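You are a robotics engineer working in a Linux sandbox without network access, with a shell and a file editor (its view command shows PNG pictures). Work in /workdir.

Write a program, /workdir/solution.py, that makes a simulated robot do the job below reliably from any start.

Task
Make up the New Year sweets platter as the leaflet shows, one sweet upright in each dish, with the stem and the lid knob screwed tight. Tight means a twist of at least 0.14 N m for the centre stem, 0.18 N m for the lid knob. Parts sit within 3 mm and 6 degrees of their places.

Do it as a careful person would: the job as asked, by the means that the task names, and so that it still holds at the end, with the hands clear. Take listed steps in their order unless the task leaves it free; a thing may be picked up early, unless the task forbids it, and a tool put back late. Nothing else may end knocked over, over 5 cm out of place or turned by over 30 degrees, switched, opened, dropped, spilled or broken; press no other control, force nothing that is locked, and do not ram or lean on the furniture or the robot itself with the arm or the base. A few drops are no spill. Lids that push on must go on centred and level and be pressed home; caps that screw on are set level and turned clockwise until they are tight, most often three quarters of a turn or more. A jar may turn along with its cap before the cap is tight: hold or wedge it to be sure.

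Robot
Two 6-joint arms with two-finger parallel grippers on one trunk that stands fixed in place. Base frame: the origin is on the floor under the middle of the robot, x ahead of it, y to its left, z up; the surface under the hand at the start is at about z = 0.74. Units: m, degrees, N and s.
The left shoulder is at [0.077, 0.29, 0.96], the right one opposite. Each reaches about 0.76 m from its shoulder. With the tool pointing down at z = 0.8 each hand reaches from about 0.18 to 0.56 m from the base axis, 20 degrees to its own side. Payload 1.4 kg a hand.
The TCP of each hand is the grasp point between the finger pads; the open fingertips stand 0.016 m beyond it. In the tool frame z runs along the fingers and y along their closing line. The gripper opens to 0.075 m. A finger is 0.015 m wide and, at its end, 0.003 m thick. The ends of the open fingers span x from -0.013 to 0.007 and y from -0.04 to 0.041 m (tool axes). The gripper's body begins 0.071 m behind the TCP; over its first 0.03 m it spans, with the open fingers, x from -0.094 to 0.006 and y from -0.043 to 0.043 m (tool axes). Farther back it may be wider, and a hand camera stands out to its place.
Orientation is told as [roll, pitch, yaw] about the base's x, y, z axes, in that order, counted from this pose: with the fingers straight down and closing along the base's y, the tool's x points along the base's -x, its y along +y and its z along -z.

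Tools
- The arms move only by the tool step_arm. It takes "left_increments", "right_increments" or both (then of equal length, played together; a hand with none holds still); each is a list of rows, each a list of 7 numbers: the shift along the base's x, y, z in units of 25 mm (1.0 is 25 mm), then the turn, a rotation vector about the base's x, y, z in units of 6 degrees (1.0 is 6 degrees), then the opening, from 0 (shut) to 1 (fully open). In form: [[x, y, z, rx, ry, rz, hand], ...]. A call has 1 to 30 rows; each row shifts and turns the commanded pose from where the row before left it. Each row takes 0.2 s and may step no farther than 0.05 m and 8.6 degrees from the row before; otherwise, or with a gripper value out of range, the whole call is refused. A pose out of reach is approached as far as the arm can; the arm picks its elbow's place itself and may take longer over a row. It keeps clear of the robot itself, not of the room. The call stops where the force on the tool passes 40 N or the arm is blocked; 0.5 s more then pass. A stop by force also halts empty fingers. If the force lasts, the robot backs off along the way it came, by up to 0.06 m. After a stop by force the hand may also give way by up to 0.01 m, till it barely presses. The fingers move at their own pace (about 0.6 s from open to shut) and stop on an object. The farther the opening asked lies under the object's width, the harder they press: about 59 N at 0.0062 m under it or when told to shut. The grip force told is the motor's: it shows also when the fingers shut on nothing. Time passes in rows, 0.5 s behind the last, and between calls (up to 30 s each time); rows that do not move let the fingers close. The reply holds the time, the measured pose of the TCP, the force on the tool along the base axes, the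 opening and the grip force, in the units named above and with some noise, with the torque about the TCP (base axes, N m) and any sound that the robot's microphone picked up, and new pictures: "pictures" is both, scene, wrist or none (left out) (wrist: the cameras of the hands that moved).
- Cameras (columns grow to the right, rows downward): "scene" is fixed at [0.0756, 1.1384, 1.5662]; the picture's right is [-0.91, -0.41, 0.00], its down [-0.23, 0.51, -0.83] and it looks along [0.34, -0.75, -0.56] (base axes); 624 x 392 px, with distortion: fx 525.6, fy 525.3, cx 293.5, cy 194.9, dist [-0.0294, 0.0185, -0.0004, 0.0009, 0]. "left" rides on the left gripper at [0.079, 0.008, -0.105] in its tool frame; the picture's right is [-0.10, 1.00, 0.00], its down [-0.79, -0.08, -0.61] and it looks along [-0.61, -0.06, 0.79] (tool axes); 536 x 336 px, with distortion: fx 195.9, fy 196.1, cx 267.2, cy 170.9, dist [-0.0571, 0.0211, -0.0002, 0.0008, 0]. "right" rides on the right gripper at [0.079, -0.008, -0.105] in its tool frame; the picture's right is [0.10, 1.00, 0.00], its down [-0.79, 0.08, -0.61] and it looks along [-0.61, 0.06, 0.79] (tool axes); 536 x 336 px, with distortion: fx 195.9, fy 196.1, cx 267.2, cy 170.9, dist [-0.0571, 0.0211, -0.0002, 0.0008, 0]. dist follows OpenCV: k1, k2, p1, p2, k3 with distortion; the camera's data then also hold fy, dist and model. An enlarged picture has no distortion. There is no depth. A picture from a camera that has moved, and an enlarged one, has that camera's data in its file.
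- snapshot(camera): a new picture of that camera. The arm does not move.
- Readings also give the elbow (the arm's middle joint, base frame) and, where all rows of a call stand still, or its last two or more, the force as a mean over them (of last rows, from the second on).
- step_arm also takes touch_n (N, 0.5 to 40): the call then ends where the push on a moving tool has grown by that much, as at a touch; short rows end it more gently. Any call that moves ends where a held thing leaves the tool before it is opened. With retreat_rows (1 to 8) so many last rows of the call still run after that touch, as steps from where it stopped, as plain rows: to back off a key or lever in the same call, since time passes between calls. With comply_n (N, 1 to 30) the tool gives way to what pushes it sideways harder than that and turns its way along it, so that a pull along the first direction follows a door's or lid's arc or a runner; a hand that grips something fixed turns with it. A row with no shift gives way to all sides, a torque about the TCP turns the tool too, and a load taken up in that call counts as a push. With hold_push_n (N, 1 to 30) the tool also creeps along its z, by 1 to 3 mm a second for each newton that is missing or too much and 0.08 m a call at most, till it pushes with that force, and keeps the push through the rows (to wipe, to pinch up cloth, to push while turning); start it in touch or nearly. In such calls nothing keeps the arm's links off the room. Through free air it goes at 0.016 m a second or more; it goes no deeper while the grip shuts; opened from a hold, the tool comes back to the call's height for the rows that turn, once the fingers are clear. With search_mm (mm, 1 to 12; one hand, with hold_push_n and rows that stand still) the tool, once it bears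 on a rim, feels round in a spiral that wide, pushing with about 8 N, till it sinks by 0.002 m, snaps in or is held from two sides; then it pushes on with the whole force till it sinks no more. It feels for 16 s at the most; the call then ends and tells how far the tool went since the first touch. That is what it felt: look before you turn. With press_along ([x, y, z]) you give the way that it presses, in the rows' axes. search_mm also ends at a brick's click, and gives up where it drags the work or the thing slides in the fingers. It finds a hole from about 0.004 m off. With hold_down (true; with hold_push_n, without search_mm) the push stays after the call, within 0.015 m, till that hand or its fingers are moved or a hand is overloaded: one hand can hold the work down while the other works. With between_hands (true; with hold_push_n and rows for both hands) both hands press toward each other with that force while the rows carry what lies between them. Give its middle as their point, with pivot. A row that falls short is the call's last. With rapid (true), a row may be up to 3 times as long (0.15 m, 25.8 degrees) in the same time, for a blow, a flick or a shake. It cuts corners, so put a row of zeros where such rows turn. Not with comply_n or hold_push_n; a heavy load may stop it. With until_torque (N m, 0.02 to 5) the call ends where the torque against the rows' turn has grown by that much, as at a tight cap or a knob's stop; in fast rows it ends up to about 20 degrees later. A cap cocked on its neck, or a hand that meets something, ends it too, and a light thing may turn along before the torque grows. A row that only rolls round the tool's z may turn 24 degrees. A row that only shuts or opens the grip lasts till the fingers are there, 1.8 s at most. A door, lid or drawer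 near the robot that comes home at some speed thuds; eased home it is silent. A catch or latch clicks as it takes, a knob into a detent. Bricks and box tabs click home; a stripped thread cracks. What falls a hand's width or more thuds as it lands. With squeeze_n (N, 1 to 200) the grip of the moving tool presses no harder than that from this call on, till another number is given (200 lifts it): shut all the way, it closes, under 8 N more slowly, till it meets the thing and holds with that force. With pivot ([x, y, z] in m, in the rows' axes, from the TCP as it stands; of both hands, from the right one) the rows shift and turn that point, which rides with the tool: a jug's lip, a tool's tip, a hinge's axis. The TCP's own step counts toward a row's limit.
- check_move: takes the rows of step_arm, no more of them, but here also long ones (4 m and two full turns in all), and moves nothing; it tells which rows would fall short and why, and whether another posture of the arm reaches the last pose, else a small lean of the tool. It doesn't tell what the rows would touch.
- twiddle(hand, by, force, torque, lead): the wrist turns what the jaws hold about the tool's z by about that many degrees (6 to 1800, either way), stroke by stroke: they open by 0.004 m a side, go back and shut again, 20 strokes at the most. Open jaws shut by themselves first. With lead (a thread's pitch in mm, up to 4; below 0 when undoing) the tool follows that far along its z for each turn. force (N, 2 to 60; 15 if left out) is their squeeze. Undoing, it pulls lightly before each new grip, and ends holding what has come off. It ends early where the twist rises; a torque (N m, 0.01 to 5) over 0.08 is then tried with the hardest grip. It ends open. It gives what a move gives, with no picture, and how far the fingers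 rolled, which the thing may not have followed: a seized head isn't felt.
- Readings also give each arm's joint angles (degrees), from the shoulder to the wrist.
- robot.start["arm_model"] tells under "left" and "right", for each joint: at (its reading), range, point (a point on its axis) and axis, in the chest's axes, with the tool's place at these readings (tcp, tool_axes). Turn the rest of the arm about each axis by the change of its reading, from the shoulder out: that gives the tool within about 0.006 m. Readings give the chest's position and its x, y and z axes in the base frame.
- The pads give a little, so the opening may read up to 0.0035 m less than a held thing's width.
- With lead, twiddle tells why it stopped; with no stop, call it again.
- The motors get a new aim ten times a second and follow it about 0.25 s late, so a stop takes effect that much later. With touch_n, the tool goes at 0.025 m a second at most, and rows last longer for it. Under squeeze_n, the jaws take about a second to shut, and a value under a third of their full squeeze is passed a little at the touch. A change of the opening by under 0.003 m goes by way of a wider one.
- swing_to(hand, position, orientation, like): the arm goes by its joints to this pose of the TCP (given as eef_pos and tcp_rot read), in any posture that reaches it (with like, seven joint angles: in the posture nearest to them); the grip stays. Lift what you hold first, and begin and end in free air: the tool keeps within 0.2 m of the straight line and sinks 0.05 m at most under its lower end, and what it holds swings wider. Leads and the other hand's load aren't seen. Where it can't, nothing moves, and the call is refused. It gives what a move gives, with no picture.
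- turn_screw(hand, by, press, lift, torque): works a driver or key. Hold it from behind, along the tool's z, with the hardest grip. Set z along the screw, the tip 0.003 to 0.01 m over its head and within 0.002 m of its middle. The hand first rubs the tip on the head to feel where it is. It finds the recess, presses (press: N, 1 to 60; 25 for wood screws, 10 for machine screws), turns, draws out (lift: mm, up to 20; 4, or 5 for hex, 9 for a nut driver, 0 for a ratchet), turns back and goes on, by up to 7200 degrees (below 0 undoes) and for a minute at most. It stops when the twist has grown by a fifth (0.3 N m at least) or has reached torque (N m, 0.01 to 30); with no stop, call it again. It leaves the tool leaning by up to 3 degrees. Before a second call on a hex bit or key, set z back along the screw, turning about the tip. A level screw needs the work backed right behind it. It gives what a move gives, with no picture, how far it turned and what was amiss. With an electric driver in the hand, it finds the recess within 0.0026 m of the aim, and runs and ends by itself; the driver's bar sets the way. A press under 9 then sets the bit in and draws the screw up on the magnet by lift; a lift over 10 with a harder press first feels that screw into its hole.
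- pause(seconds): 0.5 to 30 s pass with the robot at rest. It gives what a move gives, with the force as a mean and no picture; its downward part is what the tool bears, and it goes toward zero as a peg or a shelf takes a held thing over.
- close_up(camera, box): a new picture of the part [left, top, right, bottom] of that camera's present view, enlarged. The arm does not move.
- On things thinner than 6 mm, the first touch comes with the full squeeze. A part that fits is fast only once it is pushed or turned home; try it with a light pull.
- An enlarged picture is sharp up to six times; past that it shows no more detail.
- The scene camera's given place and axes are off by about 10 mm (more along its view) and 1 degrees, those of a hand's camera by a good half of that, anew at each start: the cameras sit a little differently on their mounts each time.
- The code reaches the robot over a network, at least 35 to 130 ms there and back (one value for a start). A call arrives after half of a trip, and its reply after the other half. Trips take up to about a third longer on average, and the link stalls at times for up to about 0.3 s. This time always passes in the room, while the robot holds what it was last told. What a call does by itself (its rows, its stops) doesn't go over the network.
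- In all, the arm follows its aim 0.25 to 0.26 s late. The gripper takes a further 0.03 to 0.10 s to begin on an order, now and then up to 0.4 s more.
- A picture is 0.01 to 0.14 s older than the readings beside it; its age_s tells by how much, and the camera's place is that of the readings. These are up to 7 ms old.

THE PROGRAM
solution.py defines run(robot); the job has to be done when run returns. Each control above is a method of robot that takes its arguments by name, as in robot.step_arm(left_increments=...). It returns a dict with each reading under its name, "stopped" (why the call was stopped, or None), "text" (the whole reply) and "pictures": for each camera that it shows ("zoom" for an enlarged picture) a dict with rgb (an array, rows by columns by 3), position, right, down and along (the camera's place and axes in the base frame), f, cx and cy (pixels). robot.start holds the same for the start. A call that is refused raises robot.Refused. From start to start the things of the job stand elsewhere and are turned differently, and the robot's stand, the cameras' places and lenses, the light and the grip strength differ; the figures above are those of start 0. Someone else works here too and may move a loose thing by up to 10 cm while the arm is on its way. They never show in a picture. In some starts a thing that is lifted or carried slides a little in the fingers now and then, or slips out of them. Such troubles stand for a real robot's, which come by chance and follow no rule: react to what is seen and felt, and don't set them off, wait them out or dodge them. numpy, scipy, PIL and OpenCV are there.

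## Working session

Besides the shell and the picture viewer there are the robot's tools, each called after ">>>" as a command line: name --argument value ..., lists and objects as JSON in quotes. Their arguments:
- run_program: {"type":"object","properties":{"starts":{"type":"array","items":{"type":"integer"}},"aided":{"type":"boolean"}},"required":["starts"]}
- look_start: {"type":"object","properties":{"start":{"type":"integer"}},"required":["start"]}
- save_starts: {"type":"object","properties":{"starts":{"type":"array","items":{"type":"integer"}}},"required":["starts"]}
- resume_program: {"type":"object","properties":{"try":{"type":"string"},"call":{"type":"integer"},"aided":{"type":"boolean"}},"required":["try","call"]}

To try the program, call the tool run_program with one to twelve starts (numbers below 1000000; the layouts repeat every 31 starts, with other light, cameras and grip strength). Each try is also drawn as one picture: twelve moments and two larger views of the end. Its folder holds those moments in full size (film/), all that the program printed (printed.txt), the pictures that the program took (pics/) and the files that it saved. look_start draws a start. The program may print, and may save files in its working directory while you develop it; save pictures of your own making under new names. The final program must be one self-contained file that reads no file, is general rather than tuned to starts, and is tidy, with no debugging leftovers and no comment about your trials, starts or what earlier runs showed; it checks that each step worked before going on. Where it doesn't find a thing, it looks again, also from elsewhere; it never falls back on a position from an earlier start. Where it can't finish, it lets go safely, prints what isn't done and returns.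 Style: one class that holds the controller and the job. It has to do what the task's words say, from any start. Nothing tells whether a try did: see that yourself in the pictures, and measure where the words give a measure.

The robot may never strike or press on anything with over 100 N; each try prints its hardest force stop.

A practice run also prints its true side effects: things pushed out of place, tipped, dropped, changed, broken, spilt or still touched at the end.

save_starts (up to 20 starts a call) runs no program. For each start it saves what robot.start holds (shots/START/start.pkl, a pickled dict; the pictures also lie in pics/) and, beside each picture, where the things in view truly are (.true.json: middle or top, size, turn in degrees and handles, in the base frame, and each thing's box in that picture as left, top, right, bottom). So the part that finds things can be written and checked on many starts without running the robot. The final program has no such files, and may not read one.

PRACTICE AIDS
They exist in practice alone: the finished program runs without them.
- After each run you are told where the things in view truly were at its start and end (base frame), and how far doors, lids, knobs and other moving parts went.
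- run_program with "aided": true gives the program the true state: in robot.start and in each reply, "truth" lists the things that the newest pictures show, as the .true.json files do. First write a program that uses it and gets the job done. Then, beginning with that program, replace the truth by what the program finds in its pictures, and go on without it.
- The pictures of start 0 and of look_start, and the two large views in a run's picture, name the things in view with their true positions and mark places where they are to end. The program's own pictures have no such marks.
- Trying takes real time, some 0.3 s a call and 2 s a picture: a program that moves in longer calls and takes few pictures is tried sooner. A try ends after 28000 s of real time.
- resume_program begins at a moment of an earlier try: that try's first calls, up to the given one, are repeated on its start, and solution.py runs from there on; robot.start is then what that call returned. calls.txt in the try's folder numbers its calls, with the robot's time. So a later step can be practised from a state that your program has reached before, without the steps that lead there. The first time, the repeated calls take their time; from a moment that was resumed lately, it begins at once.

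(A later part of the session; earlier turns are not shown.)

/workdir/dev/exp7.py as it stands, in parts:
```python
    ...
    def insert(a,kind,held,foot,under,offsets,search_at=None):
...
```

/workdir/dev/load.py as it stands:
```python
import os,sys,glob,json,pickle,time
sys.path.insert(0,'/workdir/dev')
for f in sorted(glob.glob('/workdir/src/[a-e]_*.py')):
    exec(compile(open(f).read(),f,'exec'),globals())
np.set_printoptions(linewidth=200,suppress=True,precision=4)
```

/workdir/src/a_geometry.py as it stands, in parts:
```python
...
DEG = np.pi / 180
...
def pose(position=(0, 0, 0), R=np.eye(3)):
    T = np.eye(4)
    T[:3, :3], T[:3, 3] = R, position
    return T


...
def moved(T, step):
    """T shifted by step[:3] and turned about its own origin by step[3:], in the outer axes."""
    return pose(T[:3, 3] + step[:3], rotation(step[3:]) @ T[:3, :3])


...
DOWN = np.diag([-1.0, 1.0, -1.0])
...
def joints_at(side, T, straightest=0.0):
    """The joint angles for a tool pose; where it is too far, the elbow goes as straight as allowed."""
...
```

```bash
cd /workdir; cat dev/spy.py dev/mock.py dev/ed.py dev/replay.py dev/show.py dev/build.py dev/short.py dev/mkshort.py dev/resume.py; ls runs | tail -30; df -h /workdir | tail -1
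```

```text
# ================================================================ DEV HOOKS
import pickle, sys, time, traceback, functools
np.set_printoptions(linewidth=200, suppress=True, precision=4)
KIND={'round platter':('platter',90),'cream petal dish':('cream',90),'green petal dish':('green',90),'jelly cup':('jelly',0),'chocolate ingot':('ingot',0),'platter lid':('lid',0),'centre stem':('stem',0),'lid knob':('knob',0)}
class Spy:
    def __init__(s,robot):
        s.robot=robot;s.start=robot.start;s.Refused=robot.Refused;s.log=[];s.last=robot.start;s.truth=robot.start.get('truth',[]);s.n=0
    def __getattr__(s,name):
        def call(**k):
            s.n+=1
            r=getattr(s.robot,name)(**k)
            s.log.append((name,k,{a:({c:{d:e for d,e in p.items() if d!='rgb'} for c,p in b.items()} if a=='pictures' else b) for a,b in r.items()}))
            if 'left_eef_pos' in r: s.last=r
            if r.get('truth') and r.get('pictures'): s.truth=r['truth']
            if r.get('stopped'): say('   !! stop:',r['stopped'][:150])
            for l in r.get('text','').split('\n'):
                if 'heard' in l or 'out of reach' in l: say('   !!',l[:200])
            return r
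        return call
DEV=SimpleNamespace(spy=None,out=sys.stdout,depth=0,job=None)
def say(*a): print(f'{DEV.spy.n:4d} {DEV.spy.last["time"]:6.1f}',' '*DEV.depth,*a,file=DEV.out,flush=True)
def truth_of(kind,T):
    c=[t for t in DEV.spy.truth if KIND.get(t['name'],(0,))[0]==kind]
    if not c or T is None: return 'no truth'
    t=min(c,key=lambda t:np.hypot(*(np.array(t['centre'][:2])-T[:2,3])))
    mid=apply(T,[0,0,dict(stem=.034,lid=.025).get(kind,.013)]);f=KINDS[kind].folds
    return 'err mm %s z %.1f yaw %.1f tilt est %.1f true %s'%(((mid[:2]-t['centre'][:2])*1e3).round(1),(T[2,3]-t['foot_top_z'][0])*1e3,0 if f==24 else wrapped(heading(T)/DEG-t['yaw']-KIND[t['name']][1],360/f),lean_of(T)/DEG,t['tilt'])
def fT(T): return 'None' if T is None else '[%.1f %.1f %.1f y%.0f]'%(T[0,3]*1e3,T[1,3]*1e3,(T[2,3]-TABLE)*1e3,heading(T)/DEG)
def hook_(name,before=None,after=None):
    f=getattr(Job,name)
    @functools.wraps(f)
    def g(self,*a,**k):
        if before: say(name,before(self,*a,**k))
        DEV.depth+=1
        try: r=f(self,*a,**k)
        finally: DEV.depth-=1
        if after: say(name,'->',after(self,r,*a,**k))
        return r
    setattr(Job,name,g)
def ft(arm): r=DEV.spy.last;return 'F %s M %s w %.4f'%(r[arm.side+'_ft_force'],r[arm.side+'_ft_torque'],arm.width)
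def fmove(m): return f'{m.arm.side} {m.thing.kind}#{m.thing.number} {fT(m.source)} to {fT(m.goal)} {"seat" if m.seat else "spot"} strain {m.strain:.2f} tilt {np.arccos(-m.grasp.tool[2,2])/DEG:.0f} at {(m.grasp.tool[:2,3]*1e3).round()}'
def all_things(j):
    DEV.spy.truth=getattr(DEV,'all',DEV.spy.start.get('truth',[]))
    return ''.join(f'\n      {t.kind}#{t.number} {"LOST" if t.lost else fT(t.T)} {truth_of(t.kind,t.T)}' for t in j.things)+''.join(f'\n      {a.side} {(a.errors[:6]/DEG).round(1)} {(a.errors[6:9]*1e3).round(1)} {(a.errors[9:12]/DEG).round(2)} {(a.errors[12:15]*1e3).round(1)} {(a.errors[15:]/DEG).round(2)}' for a in j.arms.values())
hook_('make_out',after=lambda j,r,v:all_things(j))
hook_('check_fingers',after=lambda j,r,a:f'{a.side} {(a.errors[6:9]*1e3).round(1)} {(a.errors[9:12]/DEG).round(2)}')
hook_('carry',before=lambda j,m:fmove(m))
hook_('drag',before=lambda j,g:fT(j.platter.T)+' to '+fT(g),after=lambda j,r,g:fT(j.platter.T)+truth_of('platter',j.platter.T))
hook_('hook',before=lambda j,t:fT(t.T))
hook_('recover',before=lambda j:'')
hook_('screw_down',before=lambda j,t:t.kind)
hook_('pick',after=lambda j,r,m:ft(m.arm))
hook_('measure',after=None)
hook_('recognise',after=lambda j,r,v,t:f'{t.kind} {r} {fT(t.T)} {truth_of(t.kind,t.T)}')
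hook_('look_after',after=lambda j,r,v,t:f'{t.kind} {fT(t.T)} {truth_of(t.kind,t.T)}')
_ch=Job.check_hold
def ch_(j,a):
    h=a.held;_ch(j,a);T=j.tool(a);say('check_hold',f'change {(step_between(T@h,T@a.held)/np.repeat([1e-3,DEG],3)).round(1)} {truth_of(a.thing.kind,T@a.held)}')
Job.check_hold=ch_
_trim=Job.trim
def trim_(j,arm,point,goal,within,joint,others=PLUNGERS):
    def m(): return np.linalg.norm((apply(j.tool(arm,j.solved(arm,arm.q,point,goal,others) if others else None),point)-goal))*1e3
    n=DEV.spy.n;b=m();_trim(j,arm,point,goal,within,joint,others)
    if DEV.spy.n>n: say('trim',joint,'%.1f -> %.1f'%(b,m()),DEV.spy.n-n,'calls')
Job.trim=trim_
def rel(a,p,g): return (rz(-bearing(a.side,pose(g)))@(p-g)*1e3).round(1)
hook_('plunge',after=lambda j,r,a,p,g:f'miss {rel(a,r,g)} at z {(r[2]-TABLE)*1e3:.1f} '+ft(a))
_land=Job.land
def land_(j,arm,point,goal,depth):
    fo=j.follow;rec=[]
    def f2(a,path):
        q=j.solved(a,a.q,point,goal,[1]);rec.append(rel(a,apply(j.tool(a,q),point),goal));return fo(a,path)
    j.follow=f2;DEV.depth+=1
    try: r=_land(j,arm,point,goal,depth)
    finally: del j.follow;DEV.depth-=1
    say('land','aimed',rec[-1],'sank %.1f of %.1f'%(r*1e3,depth*1e3),'end',rel(arm,apply(j.tool(arm),point),goal),'q6 %.0f'%(arm.q[5]/DEG),ft(arm));return r
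Job.land=land_
hook_('descend',after=lambda j,r,a,T:f'miss {rel(a,apply(j.tool(a),PAD),apply(T,PAD))}')
hook_('check_seat',after=lambda j,r,a,t,s,p:f'{t.kind} {((t.seated[:3,3]-p[:3,3])*1e3).round(1)}')
hook_('tighten',after=lambda j,r,a,*x:f'{bool(r)} q6 {a.q[5]/DEG:.1f} '+ft(a))
hook_('clasp',after=lambda j,r,a,*x:f'q6 {a.q[5]/DEG:.1f} z {(j.tool(a)[2,3]-TABLE)*1e3:.1f} '+ft(a))
class Cap(BaseException): pass
DEV.mishaps=0;DEV.states={};DEV.max_mishaps=6;DEV.max_time=3400
_rec=Job.recover
def rec_(j):
    DEV.mishaps+=1
    if DEV.mishaps>DEV.max_mishaps: raise Cap()
    _rec(j)
Job.recover=rec_
def checkpoint(name):
    f=getattr(Job,name)
    def g(j,*a):
        if DEV.spy.last['time']>DEV.max_time: raise Cap()
        S={k:v for k,v in vars(j).items() if k not in('robot','room')};S['room_z']=zlib.compress(j.room.tobytes())
        DEV.states[DEV.spy.n]=(name,a,pickle.dumps(S));say('==',name,*a);return f(j,*a)
    setattr(Job,name,g)
import zlib,base64
checkpoint('advance');checkpoint('draw_platter')
def restored(state):
    name,a,S=state;S=pickle.loads(S);j=Job.__new__(Job);j.room=np.frombuffer(zlib.decompress(S.pop('room_z')),np.float32).reshape(MAP_SIZE).copy();vars(j).update(S);j.robot=DEV.spy
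    for arm in j.arms.values():
        for m in [arm.move] if arm.move else []: m.grasp=min(GRASPS[m.thing.kind],key=lambda g:np.abs(g.tool-m.grasp.tool).sum())
    j.survey=lambda:True
    if name=='advance': j.draw_platter=lambda:True
    return j
def run(robot):
    DEV.spy=Spy(robot);DEV.out=open('out.txt','w');t0=time.process_time()
    globals()['print']=lambda *a,**k:(__import__('builtins').print(*a,**k),'file' in k or say('PRINT',*a))
    try:
        DEV.job=restored(pickle.loads(zlib.decompress(base64.b64decode(STATE)))) if 'STATE' in globals() else Job(DEV.spy)
        (globals().get('experiment') or Job.work)(DEV.job)
    except Cap: print('CAPPED')
    except BaseException:
        traceback.print_exc(file=DEV.out);raise
    finally:
        say('end; cpu',round(time.process_time()-t0))
        pickle.dump(dict(start={k:v for k,v in robot.start.items()},log=DEV.spy.log,states=DEV.states),open('log.pkl','wb'));DEV.out.close()
"""Planner-level mock: ideal arms, true perception."""
import sys;sys.path.insert(0,'/workdir/dev')
from load import *
import load
from scipy.spatial.transform import Rotation as Rot
exec(open('/workdir/dev/spy.py').read(),vars(load));from load import *
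def layout(st):
    tr=json.load(open(glob.glob(f'/workdir/shots/{st}/pics/*scene.true.json')[0]))['things']
    for f in glob.glob(f'/workdir/shots/{st}/pics/*t.true.json')+glob.glob(f'/workdir/shots/{st+31}/pics/*.true.json'):
        tr+=[t for t in json.load(open(f))['things'] if not any(u['name']==t['name'] and np.allclose(u['centre'],t['centre'],atol=.01) for u in tr)]
    return [(KIND[t['name']][0],standing(t['centre'][:2],(t['yaw']+KIND[t['name']][1])*DEG)) for t in tr if t['name'] in KIND]
class Robot:
    class Refused(Exception): pass
    def __init__(s,st):
        s.start=pickle.load(open(f'/workdir/shots/{st}/start.pkl','rb'));s.T={h:read_pose(s.start,h) for h in SIDES};s.w={h:.075 for h in SIDES};s.t=0;s.turn=0;s.q={h:joints_at(h,s.T[h]) for h in SIDES}
    def reply(s,stop=None):
        r=dict(s.start,time=round(s.t,1),stopped=stop,text='')
        for h in SIDES:
            q=s.q[h];T=forward(h,q)
            r[h+'_eef_pos']=T[:3,3].round(4);r[h+'_tcp_rot']=Rot.from_matrix(T[:3,:3]@DOWN).as_euler('xyz',degrees=True).round(1);r[h+'_joint angles']=np.insert(q/DEG,2,0).round(1);r[h+'_grip_width']=s.w[h];r[h+'_ft_torque']=[0,0,.5]
        return r
    def step_arm(s,**k):
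        stop=None
        for h in SIDES:
            assert len(k.get(h+'_increments',[0]))in range(1,31)
            for row in k.get(h+'_increments',[]):
                assert np.linalg.norm(row[:3])<=2 and np.linalg.norm(row[3:6])<=8.6/6 and 0<=row[6]<=1,row
                s.T[h]=on_grid(moved(s.T[h],np.r_[np.array(row[:3])*.025,np.array(row[3:6])*6*DEG]));s.t+=.2
                a=DEV.job.arms[h];c=joints_at(h,s.T[h]);c=c+SAG-pushing(h,c,UP*(KINDS[a.thing.kind].weight if a.thing else 0));l=friction_lag(h,c);s.q[h]=np.clip(s.q[h],c-l,c+l)
                s.w[h]=row[6]*.075 or (SCREW_GRASPS[s.screw].width if s.screw else a.move.grasp.width if a.move else 0)
        if 'until_torque' in k:
            s.turn+=1;stop='torque' if s.turn>3 else None
        json.dumps(k);s.t+=.6;return s.reply(stop)
    screw=None
    def swing_to(s,hand,position,orientation,like):
        s.T[hand]=pose(position,Rot.from_euler('xyz',orientation,degrees=True).as_matrix()@DOWN);s.t+=.9;return s.reply()
LEAF={0:-.015,3:-.01,12:-.015,17:.015,11:.015}
def main(st,verbose):
    L=layout(st);r=Robot(st);DEV.spy=Spy(r);DEV.out=sys.stdout if verbose else open(f'/workdir/tmp/mock{st}.txt','w');ev=[]
    class J(Job):
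        def look(s,arm,around=None): return SimpleNamespace(arm=arm,tool=s.tool(arm))
        def check_fingers(s,arm): pass
        def leaflet_in(s,views): return standing(s.platter.T[:2,3]+[.155,LEAF.get(st,0)])
        def refresh(s,view,reach=0): return {t.number for t in s.things}
        def measure(s,view,thing,T,*a): return SimpleNamespace(T=T)
        def check_hold(s,arm): pass
        def recognise(s,view,thing): thing.lost=False;return True
        def make_out(s,views):
            for k,T in L:
                t=next(t for t in s.things if t.kind==k and t.lost);t.T,t.lost=T,False
            for t in s.things:
                if t.lost: ev.append('MISSING '+t.kind)
            s.things=[t for t in s.things if not t.lost]
        def advance(s,kind): return True if not any(t.kind==kind for t in s.things) else Job.advance(s,kind)
        def carry(s,m): ev.append(f'{m.thing.kind[:2]}{m.arm.side[0].upper()}{"" if m.seat else "*"}{m.strain:.1f}');Job.carry(s,m)
        def hook(s,t): ev.append('HOOK');Job.hook(s,t)
        def drag(s,g): ev.append(f'drag{s.platter.T[:2,3].round(2)}{g[:2,3].round(2)}');Job.drag(s,g)
        def screw_down(s,t): r.screw=t.kind;r.turn=0;Job.screw_down(s,t);r.screw=None
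    DEV.max_time=1e9;DEV.mishaps=0
    t0=time.time();DEV.job=J(DEV.spy);DEV.job.work();print(st,' '.join(ev),'| calls',DEV.spy.n,'sim',round(r.t),'cpu',round(time.time()-t0),flush=True)
if __name__=='__main__':
    for st in [a for a in sys.argv[1:] if a!='v']: main(int(st),'v' in sys.argv)
def sub(p,*pairs):
    p='/workdir/'+p;s=open(p).read()
    for a,b in zip(pairs[::2],pairs[1::2]):
        assert s.count(a)==1,(p,a,s.count(a));s=s.replace(a,b)
    open(p,'w').write(s)
def between(p,a,b,new):
    p='/workdir/'+p;s=open(p).read();assert s.count(a)==1,(a,s.count(a));i=s.index(a);j=s.index(b,i+1) if b else len(s);open(p,'w').write(s[:i]+new+s[j:])
A,B,C,D,E='src/a_geometry.py src/b_shapes.py src/c_vision.py src/d_plan.py src/e_job.py'.split()
"""replay(run) re-runs a try's own solution.py on its log; returns records of every measure() call (cached in the run folder)."""
import sys,os,pickle,glob,io,contextlib,copy
import numpy as np,cv2
from types import SimpleNamespace
import functools
@functools.lru_cache(None)
def files(run):
    L=pickle.load(open(f'/workdir/runs/{run}/log.pkl','rb'))['log'];ns=[(n+1,c) for n,l in enumerate(L) for c in l[2].get('pictures') or {}]
    fs=sorted((f for f in glob.glob(f'/workdir/runs/{run}/pics/*.png') if '/000_' not in f),key=lambda f:int(os.path.basename(f).split('_')[0]))
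    assert len(ns)==len(fs),(len(ns),len(fs));return dict(zip(ns,fs))
def picture(run,n,cam): return cv2.imread(files(run)[n,cam])[...,::-1].copy()
class Done(BaseException): pass
def replay(run,again=False):
    cache=f'/workdir/runs/{run}/replay.pkl'
    if os.path.exists(cache) and not again: return pickle.load(open(cache,'rb'))
    D=pickle.load(open(f'/workdir/runs/{run}/log.pkl','rb'))
    class R:
        class Refused(Exception): pass
        start=D['start'];n=0
        def __getattr__(s,name):
            def call(**k):
                if s.n>=len(D['log']): raise Done()
                nm,_,r=D['log'][s.n];s.n+=1;assert nm==name,(s.n,nm,name)
                return dict(r,pictures={c:dict(p,rgb=picture(run,s.n,c)) for c,p in (r.get('pictures') or {}).items()})
            return call
    G={'__name__':'sol'};exec(compile(open(f'/workdir/runs/{run}/solution.py').read(),'sol','exec'),G);r=R();J=G['Job'];rec=[];views={}
    look=J.look
    def look_(j,arm,*a,**k):
        v=look(j,arm,*a,**k);v.n=r.n;v.cam='zoom' if a or k else arm.side;v.width=arm.width;views[v.n]=v;v.holding=arm.thing and arm.thing.kind;v.held=arm.held;return v
    J.look=look_;meas=J.measure
    def meas_(j,view,thing,T,spread,reach,*a,**k):
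        f=meas(j,view,thing,T,spread,reach,*a,**k)
        rec.append(SimpleNamespace(n=view.n,at=r.n,kind=thing.kind,number=thing.number,guess=T,spread=spread,T=f and f.T,match=f and f.match,shown=f and f.shown,C=view.T,tool=view.tool,parts=j.parts(thing),held=thing is view.arm.thing,caller=sys._getframe(1).f_code.co_name,
            others=[(t.kind,t.T) for t in j.resting(thing)],platter=j.platter.T));return f
    J.measure=meas_;cwd=os.getcwd();os.makedirs('/tmp/replay%d'%os.getpid(),exist_ok=True);os.chdir('/tmp/replay%d'%os.getpid())
    try:
        with contextlib.redirect_stdout(io.StringIO()): G['run'](r)
    except Done: pass
    except Exception as e: print('replay ended by',repr(e))
    os.chdir(cwd)
    out=SimpleNamespace(run=run,rec=rec,views={n:SimpleNamespace(n=n,run=run,cam=v.cam,side=v.arm.side,T=v.T,tool=v.tool,bent=v.bent,width=v.width,focal=v.focal,centre=v.centre,dist=v.dist,holding=v.holding,held=v.held,truth=D['log'][n-1][2].get('truth')) for n,v in views.items()})
    pickle.dump(out,open(cache,'wb'));return out
if __name__=='__main__':
    for run in sys.argv[1:]: print(run,len(replay(run,True).rec))
"""show(run, n, things): picture n of a run with edges drawn; needs replay cache."""
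import sys;sys.path.insert(0,'/workdir/dev')
from load import *
from replay import *
def mkview(v):
    im=picture(v.run,v.n,v.cam);w=SimpleNamespace(**vars(v));w.image=cv2.GaussianBlur(np.float32(im),(0,0),.6);w.rgb=im;w.size=np.array(im.shape[1::-1]);w.free=beside_hand(w,w.tool,w.width);return w
def draw(w,items,scale=1,crop=None):
    im=cv2.resize(w.rgb[...,::-1],None,fx=scale,fy=scale,interpolation=cv2.INTER_CUBIC)
    for parts,T,col in items:
        for u,v in edges_in(w,parts,T)[1]: cv2.circle(im,(int((u+.5)*scale),int((v+.5)*scale)),1,col,-1)
    return im
def tile(ims,cols,size):
    out=[]
    for i in ims:
        s=min(size[0]/i.shape[1],size[1]/i.shape[0]);i=cv2.resize(i,None,fx=s,fy=s,interpolation=cv2.INTER_AREA);c=np.zeros((size[1],size[0],3),np.uint8);c[:i.shape[0],:i.shape[1]]=i[:size[1],:size[0]];out.append(c)
    out+=[np.zeros_like(out[0])]*(-len(out)%cols)
    cv2.imwrite('/workdir/tmp/v.png',np.vstack([np.hstack(out[k:k+cols]) for k in range(0,len(out),cols)]))
"""build.py [final] [extra.py ...]"""
import sys,glob
src=''.join(open(f).read() for f in sorted(glob.glob('/workdir/src/[a-e]_*.py')))
if 'final' not in sys.argv:
    src+=open('/workdir/dev/spy.py').read()+''.join(open(f).read() for f in sys.argv[1:])
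open('/workdir/solution.py','w').write(src)

def experiment(j):
    if any(np.allclose(DEV.spy.start['left_joint angles'],k,atol=.25) for k in [[32.5, 17.8, 0.0, 82.8, 78.9, 89.4, 32.0], [45.6, 19.3, 0.0, 87.0, 73.0, 90.5, 44.8], [-25.9, 6.1, 0.0, 92.6, 82.2, 90.5, -25.3], [25.5, 6.5, 0.0, 90.7, 82.5, 89.2, 25.2]]):
        adv=type(j).advance;type(j).advance=lambda j,kind: True if kind in DISHES+SWEETS else adv(j,kind);say('SHORT')
    j.work()
"""mkshort.py N...: dev/short.py makes these starts skip dishes and sweets."""
import sys,pickle
keys=[pickle.load(open(f'/workdir/shots/{n}/start.pkl','rb'))['left_joint angles'] for n in sys.argv[1:]]
open('/workdir/dev/short.py','w').write(f'''
def experiment(j):
    if any(np.allclose(DEV.spy.start['left_joint angles'],k,atol=.25) for k in {[list(map(float,k)) for k in keys]}):
        adv=type(j).advance;type(j).advance=lambda j,kind: True if kind in DISHES+SWEETS else adv(j,kind);say('SHORT')
    j.work()
''')
"""resume.py RUN CALL: appends that checkpoint to solution.py (build first)."""
import sys,pickle,zlib,base64
S=pickle.load(open(f'/workdir/runs/{sys.argv[1]}/log.pkl','rb'))['states']
if len(sys.argv)<3: print({n:(s[0],s[1]) for n,s in S.items()})
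else: open('/workdir/solution.py','a').write('\nSTATE=%r\n'%base64.b64encode(zlib.compress(pickle.dumps(S[int(sys.argv[2])]))))
017_start3
017_start4
017_start8
018_start12
018_start17
018_start3
019_start0
019_start1
019_start12
019_start17
019_start2
019_start3
019_start4
019_start5
019_start8
019_start9
020_start0
020_start12
021_start0
021_start1
021_start12
021_start14
021_start17
021_start2
021_start3
021_start4
021_start5
021_start6
021_start8
021_start9
/dev/vda        252G  4.3G   77G   6% /
```

```bash
cd /workdir; grep -n "!!\|PRINT\|carry\|==" runs/021_start5/out.txt | cut -c1-220 | tail -40
```

```text
50:  95  183.2  == draw_platter
51:  95  183.2  == advance stem
52:  95  183.2  carry right stem#1 [593.3 -115.1 0.0 y15] to [415.8 31.7 11.5 y106] seat strain 0.83 tilt 20 at [-6.  0.]
121: 202  338.4  == advance stem
157: 348  652.3      !! stop: stopped in row 12 (left hand): the torque grew by the amount asked; the commanded pose is now the measured one
162: 370  675.5  == advance stem
163: 370  675.5  == advance cream
164: 370  675.5  carry left cream#2 [470.1 264.2 0.0 y166] to [482.4 34.2 6.0 y1] seat strain 0.90 tilt 20 at [37. 29.]
187: 403  733.4  == advance cream
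188: 403  733.4  carry left cream#4 [355.4 269.2 0.0 y-172] to [383.8 91.8 6.0 y121] seat strain 0.42 tilt 10 at [ 2. 35.]
207: 436  788.3  == advance cream
208: 436  788.3  carry left cream#3 [602.9 244.7 0.0 y171] to [385.4 -24.8 6.0 y-119] seat strain 1.09 tilt 20 at [39. 18.]
229: 468  838.7  == advance cream
230: 468  838.7  == advance green
231: 468  838.7  carry left green#7 [378.9 456.1 0.0 y20] to [449.0 91.3 6.0 y61] seat strain 0.20 tilt 10 at [41.  4.]
252: 500  892.1  == advance green
253: 500  892.1  carry left green#5 [532.7 495.7 0.0 y7] to [352.5 34.0 6.0 y-179] seat strain 3.24 tilt 10 at [ 38. -22.]
259: 510  916.9      !! stop: stopped in row 30 (left hand): the arm was blocked; the commanded pose is now the measured one
260: 511  917.7  PRINT Trying again: stopped in row 30 (left hand): the arm was blocked; the commanded pose is now the measured one.
265: 520  937.2  == advance green
266: 520  937.2  carry left green#5 [532.7 495.7 0.0 y7] to [352.5 34.0 6.0 y-179] seat strain 4.24 tilt 10 at [ 38. -22.]
274: 532  962.5      !! stop: stopped in row 30 (left hand): the arm was blocked; the commanded pose is now the measured one
275: 533  963.2  PRINT Trying again: stopped in row 30 (left hand): the arm was blocked; the commanded pose is now the measured one.
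280: 542  982.7  == advance green
281: 542  982.7  carry left green#5 [532.7 495.7 0.0 y7] to [352.5 34.0 6.0 y-179] seat strain 5.24 tilt 10 at [ 38. -22.]
287: 552 1004.4      !! stop: stopped in row 30 (left hand): the arm was blocked; the commanded pose is now the measured one
288: 553 1005.2  PRINT Trying again: stopped in row 30 (left hand): the arm was blocked; the commanded pose is now the measured one.
293: 562 1025.3  == advance green
294: 562 1025.3  carry left green#5 [532.7 495.7 0.0 y7] to [352.5 34.0 6.0 y-179] seat strain 6.24 tilt 10 at [ 38. -22.]
300: 572 1047.2      !! stop: stopped in row 30 (left hand): the arm was blocked; the commanded pose is now the measured one
301: 573 1047.9  PRINT Trying again: stopped in row 30 (left hand): the arm was blocked; the commanded pose is now the measured one.
307: 583 1069.3  == advance green
308: 583 1069.3  carry left green#5 [532.7 495.7 0.0 y7] to [352.5 34.0 6.0 y-179] seat strain 7.24 tilt 10 at [ 38. -22.]
314: 593 1091.5      !! stop: stopped in row 30 (left hand): the arm was blocked; the commanded pose is now the measured one
315: 594 1092.3  PRINT Trying again: stopped in row 30 (left hand): the arm was blocked; the commanded pose is now the measured one.
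320: 602 1110.6  == advance green
321: 602 1110.6  carry left green#5 [532.7 495.7 0.0 y7] to [352.5 34.0 6.0 y-179] seat strain 8.24 tilt 10 at [ 38. -22.]
327: 612 1132.6      !! stop: stopped in row 30 (left hand): the arm was blocked; the commanded pose is now the measured one
328: 613 1133.5  PRINT Trying again: stopped in row 30 (left hand): the arm was blocked; the commanded pose is now the measured one.
329: 613 1133.5  PRINT CAPPED
```

View /workdir/runs/021_start5/film.png

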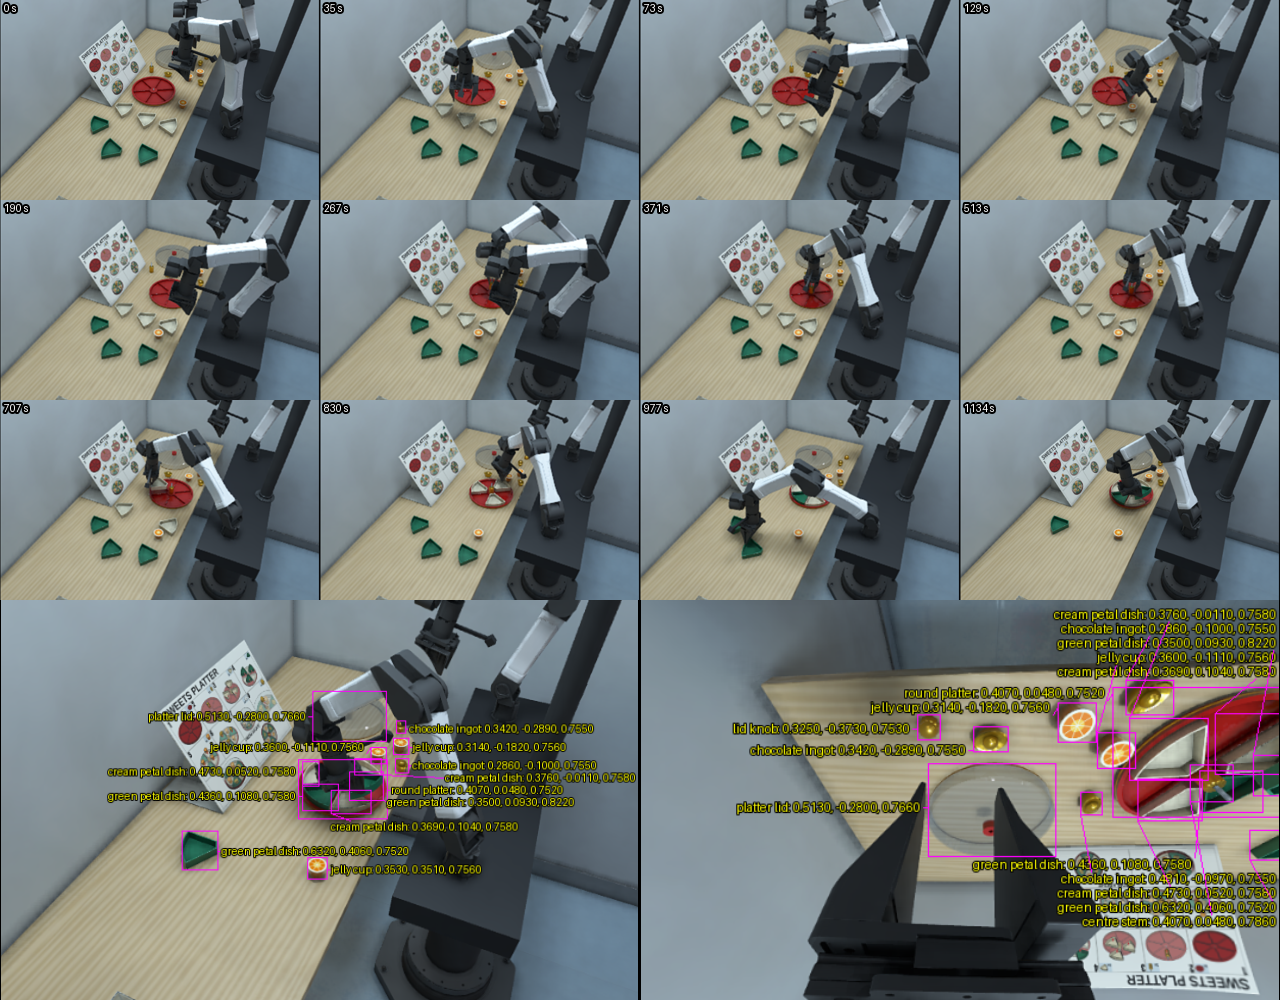

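```bash
cd /workdir; sed -n 253,266p runs/021_start5/out.txt | cut -c1-250; cat > tmp/d1.py <<'E'
import sys;sys.path.insert(0,'/workdir/dev')
from load import *
np.set_printoptions(linewidth=200,suppress=True,precision=1)
L=pickle.load(open('/workdir/runs/021_start5/log.pkl','rb'))['log']
for n in (508,509,510,511,532,552):
    nm,k,r=L[n-1];print(n,nm,len(k.get('left_increments',[])),r['time'],r['left_joint angles'],r['left_eef_pos'],r['left_tcp_rot'],r['left_ft_force'],r['left_elbow'],r['right_eef_pos']);
print(L[509][2]['text'])
T=None
nm,k,r=L[508];T=pose(k['position'],__import__('scipy.spatial.transform').spatial.transform.Rotation.from_euler('xyz',k['orientation'],degrees=True).as_matrix()@DOWN)
for row in L[509][1]['left_increments']:
    T=moved(T,np.r_[np.array(row[:3])*.025,np.array(row[3:6])*6*DEG]);print(T[:3,3]*1e3,joints_at('left',T)/DEG)
E
python3 tmp/d1.py
```

```text
 500  892.1  carry left green#5 [532.7 495.7 0.0 y7] to [352.5 34.0 6.0 y-179] seat strain 3.24 tilt 10 at [ 38. -22.]
 503  897.6    look_after -> green [535.2 495.2 0.0 y7] err mm [ 31.2 -14.8] z 0.0 yaw -2.3 tilt est 0.0 true 0
 505  903.2     plunge -> miss [-0.4 -0.2 -0.6] at z 17.1 F [-1.4, -0.8, 2.3] M [-0.02, 0.06, 0.02] w 0.0279
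 505  903.2    descend -> miss [-0.4 -0.2 -0.6]
 507  906.4   pick -> F [1.1, -0.4, -0.1] M [-0.04, 0.01, 0.04] w 0.0035
 508  909.0   plunge -> miss [-0.7  0.4 -1.9] at z 51.8 F [1.6, -0.1, -2.7] M [0.04, -0.07, 0.05] w 0.0035
 510  916.9      !! stop: stopped in row 30 (left hand): the arm was blocked; the commanded pose is now the measured one
 511  917.7  PRINT Trying again: stopped in row 30 (left hand): the arm was blocked; the commanded pose is now the measured one.
 511  917.7  recover 
 515  926.3   check_hold change [-0.3 -0.7 -0.2  0.3 -0.4  1.4] err mm [ 41.7 -10.6] z 10.1 yaw -2.2 tilt est 0.4 true 3
 517  931.2   plunge -> miss [0.7 0.5 2.8] at z 0.3 F [-7.3, -0.5, 2.8] M [-0.09, 0.03, -0.01] w 0.0035
 520  937.2   plunge -> miss [-3.   0.4 -4.1] at z 73.3 F [0.4, -0.4, -2.2] M [0.02, -0.06, 0.02] w 0.0133
 520  937.2  == advance green
 520  937.2  carry left green#5 [532.7 495.7 0.0 y7] to [352.5 34.0 6.0 y-179] seat strain 4.24 tilt 10 at [ 38. -22.]
508 step_arm 10 909.0 [-13.3, 69.0, 0.0, 42.9, 70.2, 100.6, -108.3] [0.5512, 0.4903, 0.7894] [-5.3, 9.4, -95.6] [1.6, -0.1, -2.7] [0.3208, 0.3591, 1.0537] [0.2563, -0.3265, 0.9619]
509 swing_to 0 909.8 [-13.3, 68.9, 0.0, 43.0, 70.2, 100.6, -108.3] [0.5512, 0.4898, 0.7894] [-5.4, 9.4, -95.7] [-1.1, -0.3, -0.9] [0.3208, 0.3591, 1.0537] [0.2563, -0.3265, 0.9619]
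510 step_arm 30 916.9 [20.8, 32.7, 0.0, 89.9, 64.0, 80.8, 68.8] [0.3716, 0.1097, 0.8726] [2.9, 10.9, 48.8] [-4.0, 0.8, -0.7] [0.2144, 0.2427, 1.1823] [0.2563, -0.3265, 0.9619]
511 swing_to 0 917.7 [20.7, 33.2, 0.0, 91.2, 64.5, 80.7, 68.4] [0.3626, 0.114, 0.8657] [5.0, 11.8, 49.0] [-1.8, 0.5, -1.9] [0.2156, 0.2403, 1.1838] [0.2563, -0.3265, 0.9619]
532 step_arm 30 962.5 [22.1, 29.3, 0.0, 96.8, 60.1, 80.4, 75.7] [0.3547, 0.1051, 0.8659] [3.8, 10.8, 54.5] [-4.2, 1.1, -0.6] [0.1977, 0.2409, 1.191] [0.2563, -0.3265, 0.9619]
552 step_arm 30 1004.4 [22.3, 28.7, 0.0, 96.9, 60.1, 80.5, 76.4] [0.3551, 0.1037, 0.8688] [3.5, 10.6, 54.9] [-4.0, 0.9, -0.6] [0.1943, 0.2444, 1.1904] [0.2563, -0.3265, 0.9619]
time: 916.9
left_eef_pos: [0.3716, 0.1097, 0.8726]
left_tcp_rot: [2.9, 10.9, 48.8]
left_ft_force: [-4.0, 0.8, -0.7]
left_ft_torque: [0.0, -0.01, 0.06]
left_grip_width: 0.0035
left_grip_force: 36.1
left_joint angles: [20.8, 32.7, 0.0, 89.9, 64.0, 80.8, 68.8]
left_elbow: [0.2144, 0.2427, 1.1823]
right_eef_pos: [0.2563, -0.3265, 0.9619]
right_tcp_rot: [-0.6, -12.6, -9.4]
right_ft_force: [0.6, -0.3, -0.2]
right_ft_torque: [0.0, -0.03, -0.01]
right_grip_width: 0.0414
right_grip_force: 0.1
right_joint angles: [-7.3, -18.5, 0.0, 123.2, 62.7, 91.0, 2.1]
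right_elbow: [-0.0037, -0.2922, 1.2095]
left joints allow a turn about the tool's z of: [190.0, -50.0]
chest position: [0.0001, 0.0001, 0.9599]
chest axes: [[1.0, 0.0, 0.0], [0.0, 1.0, 0.0], [0.0, 0.0, 1.0]]
stops so far: 1
stopped in row 30 (left hand): the arm was blocked; the commanded pose is now the measured one
[560.  485.6 825.3] [ -12.8   66.2   40.    73.3  100.  -107.6]
[558.8 488.  846.1] [ -12.9   65.8   36.3   77.4  100.7 -107.8]
[551.6 486.4 835.8] [ -12.9   69.7   30.8   82.5  100.7 -107.8]
[552.9 486.7 855.4] [ -12.9   70.4   25.    87.   100.7 -107.8]
[557.3 489.9 882.5] [ -13.1   66.9   25.8   86.5  100.7 -108.3]
[552.6 467.  852.8] [-10.3  70.5  25.9  86.5 101.8 -98.9]
[552.2 446.6 852.1] [ -7.9  70.7  25.8  86.6 102.  -90.5]
[551.  422.7 849. ] [ -5.7  70.8  25.9  86.5 100.5 -82.1]
[548.7 402.7 847.4] [ -3.7  71.   25.8  86.6 100.3 -74. ]
[545.8 383.  845.6] [ -1.8  71.2  25.7  86.6  99.8 -66. ]
[542.4 363.7 843.7] [ -0.   71.3  25.7  86.6  99.2 -58.2]
[538.7 344.6 841.7] [  1.6  71.4  25.8  86.6  98.3 -50.5]
[534.8 325.8 839.9] [  3.1  71.4  25.9  86.6  97.4 -43. ]
[530.9 307.4 838.4] [  4.4  71.5  25.9  86.6  96.3 -35.7]
[527.1 289.2 837.2] [  5.7  71.5  25.9  86.6  95.1 -28.5]
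[530.2 270.5 863.4] [  6.9  68.1  25.8  86.6  93.9 -21.4]
[526.7 252.7 863.1] [  8.   68.   25.9  86.6  92.6 -14.3]
[523.5 235.2 863.5] [ 9.1 67.9 25.8 86.6 91.2 -7.4]
[520.6 217.8 864.5] [10.1 67.8 25.7 86.7 89.9 -0.5]
[517.9 200.8 866.3] [11.1 67.5 25.8 86.6 88.5  6.4]
[515.6 183.9 868.8] [12.1 67.3 25.7 86.6 87.2 13.3]
[513.5 167.2 872. ] [13.1 66.9 25.9 86.6 85.9 20.1]
[491.4 164.2 874. ] [13.6 62.8 34.3 86.2 85.5 23.6]
[469.3 161.2 876.1] [14.1 59.7 40.9 86.7 84.7 27.1]
[434.6 154.5 882.8] [15.1 54.2 51.6 86.7 83.6 34. ]
[422.8 142.7 881.1] [16.1 49.4 60.4 81.6 82.5 41.1]
[410.  131.8 879.6] [17.3 45.  68.4 77.  81.6 48.2]
[396.9 121.7 878. ] [18.5 40.8 75.9 72.7 80.8 55.5]
[383.7 112.3 876.4] [19.8 36.8 82.8 68.5 80.1 62.9]
[370.3 103.7 874.7] [21.2 32.9 89.4 64.5 79.6 70.4]
```

```bash
cd /workdir; cat tmp/c8.py; echo ------; cat tmp/c9.py; echo -----; cat tmp/c1.py; ls tmp | head -150 | tr '\n' ' '
```

```text
import sys;sys.path.insert(0,'/workdir/dev');sys.path.insert(0,'/workdir/tmp')
from c3 import *
import collections
C=pickle.load(open('/workdir/tmp/held.pkl','rb'));last=None;cs=[]
for c in C:
    first=last is None or c.run!=last.run or c.r.n>last.r.n+22 or c.r.number!=last.r.number;last=c
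    if first: taken=inverse(c.r.tool)@c.r.guess;k=0
    k+=1;c.taken=taken;c.k=k
    if k in(1,4): cs.append(c)
if 'fit' in sys.argv:
    for c in cs:
        w=mkview(c.v);T=w.tool@c.taken;lee=.003 if c.kind in SMALL else .005;sp=[lee]*3+[10*lee]*2+[yaw_spread(c.kind)/3]
        best=fit(w,alone(c.kind),T,sp,.003)
        if best.match<.92: best=max(best,fit_nearby(w,alone(c.kind),T,(0,),.008,sp) or best,key=lambda f:f.match)
        c.f=SimpleNamespace(T=best.T,information=best.information,match=best.match)
    pickle.dump([c.f for c in cs],open('/workdir/tmp/heldfits.pkl','wb'))
for c,f in zip(cs,pickle.load(open('/workdir/tmp/heldfits.pkl','rb'))): c.f=f
def est(c,sp,depth,ks=(1,4,16),lim=10,small=.03):
    v=c.v;T=v.tool@c.taken;dish=c.kind in DISHES
    axes=turning_about(v.tool[:3,3],T[:3,3])@np.kron(np.eye(2),v.tool[:3,:3]);miss=step_between(T,c.f.T)
    doubt=doubt_of(v,c.kind,c.f,depth)
    for k in ks:
        prior=axes@np.diag(np.square(sp)*[k,1,k,1,k,1])@axes.T
        if miss@np.linalg.solve(prior+doubt,miss)<lim: break
    return moved(T,prior@np.linalg.solve(prior+doubt,miss))
def report(name,fn,kinds):
    for kind in kinds:
        E=[]
        for c in cs:
            if c.kind==kind:
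                T=fn(c);s=KINDS[kind].socket*UP;d=apply(T,H[kind]*UP)-apply(c.true,H[kind]*UP);x=unit(np.cross(c.v.tool[:3,1],UP))
                E.append([d@x*1e3,d@np.cross(UP,x)*1e3,d[2]*1e3,step_between(c.true,T)[5]/DEG*(KINDS[kind].folds<24)])
        E=np.array(E);h=np.hypot(E[:,0],E[:,1]);print(f'{name:22s}{kind:6s}',len(E),'mean',E.mean(0).round(1),'sd',E.std(0).round(1),'level err rms %.2f max %.1f'%(np.sqrt((h**2).mean()),h.max()))
if __name__=='__main__':
    report('taken',lambda c:c.v.tool@c.taken,ORDER);report('fit',lambda c:c.f.T,ORDER)
    for d in (0,.02): report(f'd{d}',lambda c:est(c,[.002,.0006,.002,.03,.04,.035],d),DISHES)
    for d in (0,-.015,-.025): report(f'd{d}',lambda c:est(c,[.002,.0004,.002,.03,.04,.03],d),SMALL)
    report('lid',lambda c:est(c,[.002,.0004,.002,.03,.04,.03],0),['lid'])
------
"""Every check_seat: believed and true miss relative to the nominal seat."""
import sys;sys.path.insert(0,'/workdir/dev');sys.path.insert(0,'/workdir/tmp')
from c3 import *
import re,collections
S=seats();D=collections.defaultdict(list)
for run in sys.argv[1:]:
    R=replay(run);lines=open(f'/workdir/runs/{run}/out.txt').read().split('\n');pl=None
    ok={int(l.split()[0]):1 for l in lines if 'check_seat' in l};ok.update({int(l.split()[0]):0 for l in lines if "doesn't sit" in l})
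    for r in R.rec:
        if r.n in ok and r.caller=='look_after' and r.T is not None:
            v=R.views[r.n];a,b=tru(v,r.kind,r.T),tru(v,'platter',r.platter)
            if not a or not b: continue
            yaw=heading(r.platter)+wrapped((b['yaw']+90)*DEG-heading(r.platter),np.pi/3);P=standing(b['centre'][:2],yaw)
            s=min((s for s in S if s.kind==r.kind),key=lambda s:apart(P@s.T,r.T));G=P@s.T;ax=rz(np.arctan2(s.T[1,3],s.T[0,3])+yaw)
            t=ax.T@(np.array(a['centre'])-apply(G,H[r.kind]*UP))*1e3;e=np.r_[rz(heading(r.platter)-yaw).dot(ax).T@(apply(r.T,H[r.kind]*UP)-apply(r.platter@s.T,H[r.kind]*UP))*1e3]
            f=KINDS[r.kind].folds;ty=0 if f==24 else wrapped(a['yaw']+90*(r.kind in DISHES)-heading(G)/DEG,360/f);ey=0 if f==24 else wrapped((heading(r.T)-heading(r.platter@s.T))/DEG,360/f)
            ft=(rz(heading(r.platter)-yaw)@ax).T@(r.T-r.platter@s.T)[:3,3]*1e3
            D[r.kind].append(np.r_[t,ty,e-t,ey-ty])
            if not ok[r.n] or np.hypot(*t[:2])>2.6 or abs(ty)>4: print(run[9:],r.n,r.kind,'ok' if ok[r.n] else 'REJ','true',t.round(1),'yaw %.0f tilt %d'%(ty,a['tilt']),'| est',e.round(1),'foot',ft.round(1),'yaw %.1f lean %.1f match %.2f'%(ey,lean_of(r.T)/DEG,r.match))
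for k,v in D.items():
    v=np.array(v);print(k,len(v),'true mean',np.median(v,0)[:4].round(1),'sd',v.std(0)[:4].round(1),' est-true mean',v.mean(0)[4:].round(1),'sd',v.std(0)[4:].round(1))
-----
import re,glob,numpy as np,collections
D=collections.defaultdict(list)
for f in sorted(glob.glob('/workdir/runs/021_start*/out.txt')):
    kind=None;pl=None
    for l in open(f):
        m=re.search(r'carry (\w+) (\w+)#.* (seat|spot) strain',l)
        if m: kind=m[2];seat=m[3];side=m[1];pl=None;first=True
        m=re.search(r'look_after -> platter .*err mm \[\s*(\S+)\s+(\S+?)\s*\]',l)
        if m: pl=np.array([float(m[1]),float(m[2])])
        m=re.search(r'check_hold .*err mm \[\s*(\S+)\s+(\S+?)\s*\] z (\S+)',l)
        if m and pl is not None and seat=='seat': last=[float(m[1])-pl[0],float(m[2])-pl[1],float(m[3])]
        m=re.search(r'land aimed .* sank (\S+) of (\S+)',l)
        if m and first and seat=='seat': D[kind].append((f.split('/')[3][9:],side[0],*np.round(last,1).tolist(),float(m[1])));first=False
for k,v in D.items():
    a=np.array([x[2:] for x in v]);print(k,len(v),'mean',a.mean(0).round(1),'sd',a.std(0).round(1))
    if k in('stem','lid','knob'): print('   ',v)
D.pkl D2.pkl V.pkl X.pkl a1.py b.png b1.py b2.pkl b2.py b3.png b3.py b4.py b5.py b6.png b6.py b7.png b7.py b8.png b8.py c1.py c2.py c3.py c4.py c5.py c6.py c7.py c8.py c9.py d1.py e21.py e22.py ed1.py ed2.py g0.png g1.png g2.png held.pkl heldfits.pkl kin0.py m1.py m1.txt m2.txt mock0.txt mock1.txt mock10.txt mock11.txt mock12.txt mock13.txt mock14.txt mock15.txt mock16.txt mock17.txt mock18.txt mock19.txt mock2.txt mock3.txt mock4.txt mock5.txt mock6.txt mock7.txt mock8.txt mock9.txt o.png o1.png o2.txt p1.py r1.txt r2.txt rep1.txt rep2.txt s1.py s2.py s3.py s4.py scenes0.png scenes1.png t1.py t10.py t11.py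 t2.py t3.py t4.py t5.py t6.py t7.py t8.py t9.py u1.py u10.py u11.py u12.py u2.py u3.py u4.py u5.py u6.py u7.py u8.py u9.py v.png w1.py w2.py w3.py w4.py w5.py w6.py w7.py w8.py 
```

```bash
cd /workdir; for s in 0 14; do echo == $s; grep -n "PRINT\|carry\|drag\|hook" runs/021_start$s/out.txt | cut -c1-200 | tail -12; sed -n 1,30p runs/021_start$s/out.txt | grep "#" | cut -c1-120; done
```

```text
== 0
409: 715 1264.4  carry left jelly#10 [441.9 191.8 0.0 y-15] to [502.2 32.3 8.0 y-91] seat strain 0.31 tilt 20 at [-6.  0.]
426: 739 1311.9  carry left jelly#9 [360.4 -126.8 0.0 y-60] to [405.6 95.6 8.0 y28] seat strain 0.20 tilt 20 at [-6.  0.]
444: 764 1356.2  PRINT Trying again: the jelly cup doesn't sit in its place.
448: 767 1362.1  carry left jelly#9 [407.9 93.4 10.0 y-77] to [405.4 94.1 8.0 y28] seat strain 0.17 tilt 10 at [-4.  0.]
466: 790 1402.7  carry right jelly#8 [382.7 -193.4 0.0 y15] to [400.5 -21.6 8.0 y-32] seat strain 0.10 tilt 10 at [-4.  0.]
485: 817 1452.3  carry right ingot#11 [439.0 -129.9 0.0 y3] to [366.9 36.2 8.0 y89] seat strain 0.14 tilt 10 at [-4.  0.]
503: 842 1493.9  PRINT Trying again: the chocolate ingot doesn't sit in its place.
507: 845 1500.3  carry left ingot#11 [367.8 38.6 8.6 y-90] to [468.8 92.4 8.0 y-31] seat strain 1.63 tilt 10 at [-4.  0.]
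526: 871 1546.5  carry right ingot#12 [402.6 -284.7 0.0 y-23] to [368.6 37.5 8.0 y88] seat strain 0.15 tilt 10 at [-4.  0.]
543: 898 1595.2  PRINT Trying again: the chocolate ingot doesn't sit in its place.
547: 901 1601.4  PRINT Giving up: no grasp takes the chocolate ingot to its place.
548: 901 1601.4  PRINT CAPPED
      platter#0 [550.3 30.6 0.0 y0] err mm [-1.7  8.6] z 0.0 yaw 0.1 tilt est 0.0 true 0
      stem#1 [630.7 -149.9 0.0 y0] err mm [0.7 9.1] z 0.0 yaw 0.0 tilt est 0.0 true 0
      cream#2 [517.8 244.5 0.0 y176] err mm [-4.2  9.5] z 0.0 yaw 0.8 tilt est 0.0 true 0
      cream#3 [393.0 232.0 0.0 y80] err mm [-4.  8.] z 0.0 yaw 0.0 tilt est 0.0 true 0
      cream#4 [638.6 227.6 0.0 y-168] err mm [-4.4 10.6] z 0.0 yaw 0.3 tilt est 0.0 true 0
      green#5 [383.9 349.8 0.0 y101] err mm [-4.1  7.8] z 0.0 yaw 0.7 tilt est 0.0 true 0
      green#6 [508.6 503.8 0.0 y0] err mm [-5.4  8.8] z 0.0 yaw 0.3 tilt est 0.0 true 0
      green#7 [716.7 394.2 0.0 y178] err mm [-6.3 10.2] z 0.0 yaw 0.2 tilt est 0.0 true 0
      jelly#8 [380.7 -195.8 0.0 y-0] err mm [0.7 5.2] z 0.0 yaw 0.0 tilt est 0.0 true 0
      jelly#9 [365.0 -58.6 0.0 y-0] err mm [-1.   5.4] z 0.0 yaw 0.0 tilt est 0.0 true 0
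      jelly#10 [391.2 98.6 0.0 y0] err mm [-2.8  8.6] z 0.0 yaw 0.0 tilt est 0.0 true 0
      ingot#11 [438.5 -130.0 0.0 y3] err mm [0.5 7. ] z 0.0 yaw 0.9 tilt est 0.0 true 0
      ingot#12 [401.0 -286.7 0.0 y-20] err mm [2.  5.3] z 0.0 yaw -0.2 tilt est 0.0 true 0
      ingot#13 [369.8 -400.2 0.0 y-79] err mm [3.8 4.8] z 0.0 yaw 1.6 tilt est 0.0 true 0
      lid#14 [636.8 -357.2 0.0 y0] err mm [2.8 9.8] z 0.0 yaw 0.0 tilt est 0.0 true 0
      knob#15 [399.3 -462.5 0.0 y-0] err mm [5.3 5.5] z 0.0 yaw 0.0 tilt est 0.0 true 0
  56   77.1  carry right jelly#9 [365.0 -58.6 0.0 y45] to [360.0 -125.0 0.0 y-30] spot strain 0.09 tilt 10 at [-4.  0.]
== 14
25:  56   77.2  carry left jelly#8 [352.6 54.5 0.0 y-45] to [495.0 190.0 0.0 y-75] spot strain 0.08 tilt 10 at [-4.  0.]
26:  60  115.4  PRINT Trying again: the jelly cup is not where it was.
31:  66  124.0  carry left jelly#8 [412.3 87.6 0.0 y-30] to [495.0 190.0 0.0 y-75] spot strain 0.18 tilt 20 at [-6.  0.]
42:  83  158.8  carry right ingot#12 [368.1 -42.2 0.0 y21] to [345.0 -155.0 0.0 y0] spot strain 0.12 tilt 10 at [-4.  0.]
53: 101  197.3  drag [558.8 -33.4 0.0 y1] to [420.0 0.0 0.0 y1]
62: 115  226.5  drag -> [425.8 -4.8 0.0 y-1]err mm [1.8 7.2] z 0.0 yaw 0.5 tilt est 0.0 true 0
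65: 115  226.5  PRINT Giving up: no grasp takes the centre stem to its place.
68: 120  240.8  PRINT Not done: centre stem, cream dish, cream dish, cream dish, green dish, green dish, green dish, jelly cup, jelly cup, jelly cup, chocolate ingot, chocolate ingot, chocolate ingot,
      platter#0 [557.5 -35.0 0.0 y1] err mm [2.5 5. ] z 0.0 yaw 0.6 tilt est 0.0 true 0
      stem#1 [709.9 -308.6 0.0 y0] err mm [6.9 7.4] z 0.0 yaw 0.0 tilt est 0.0 true 0
      cream#2 [589.7 172.2 0.0 y178] err mm [-0.3  6.2] z 0.0 yaw 1.0 tilt est 0.0 true 0
      cream#3 [412.7 167.0 0.0 y164] err mm [0.7 4. ] z 0.0 yaw 0.1 tilt est 0.0 true 0
      cream#4 [778.6 258.9 0.0 y163] err mm [-2.4  7.9] z 0.0 yaw 1.0 tilt est 0.0 true 0
      green#5 [555.4 388.6 0.0 y-88] err mm [-1.6  5.6] z 0.0 yaw 0.8 tilt est 0.0 true 0
      green#6 [413.0 392.1 0.0 y69] err mm [-1.   5.1] z 0.0 yaw 0.2 tilt est 0.0 true 0
      green#7 [734.3 439.4 0.0 y170] err mm [-4.7  6.4] z 0.0 yaw 0.7 tilt est 0.0 true 0
      jelly#8 [352.6 54.5 0.0 y0] err mm [1.6 3.5] z 0.0 yaw 0.0 tilt est 0.0 true 0
      jelly#9 [532.2 -198.8 0.0 y-0] err mm [4.2 4.2] z 0.0 yaw 0.0 tilt est 0.0 true 0
      jelly#10 [349.8 -274.8 0.0 y-0] err mm [4.8 2.2] z 0.0 yaw 0.0 tilt est 0.0 true 0
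      ingot#11 [451.5 -199.9 0.0 y-50] err mm [4.5 3.1] z 0.0 yaw -0.9 tilt est 0.0 true 0
      ingot#12 [366.9 -40.5 0.0 y21] err mm [2.9 2.5] z 0.0 yaw 1.8 tilt est 0.0 true 0
      ingot#13 [413.0 -546.9 0.0 y-78] err mm [9.  3.1] z 0.0 yaw 3.0 tilt est 0.0 true 0
      lid#14 [553.1 -368.3 0.0 y-0] err mm [6.1 4.7] z 0.0 yaw 0.0 tilt est 0.0 true 0
      knob#15 [368.0 -384.4 0.0 y0] err mm [7.  1.6] z 0.0 yaw 0.0 tilt est 0.0 true 0
  56   77.2  carry left jelly#8 [352.6 54.5 0.0 y-45] to [495.0 190.0 0.0 y-75] spot strain 0.08 tilt 10 at [-4.  0.]
```

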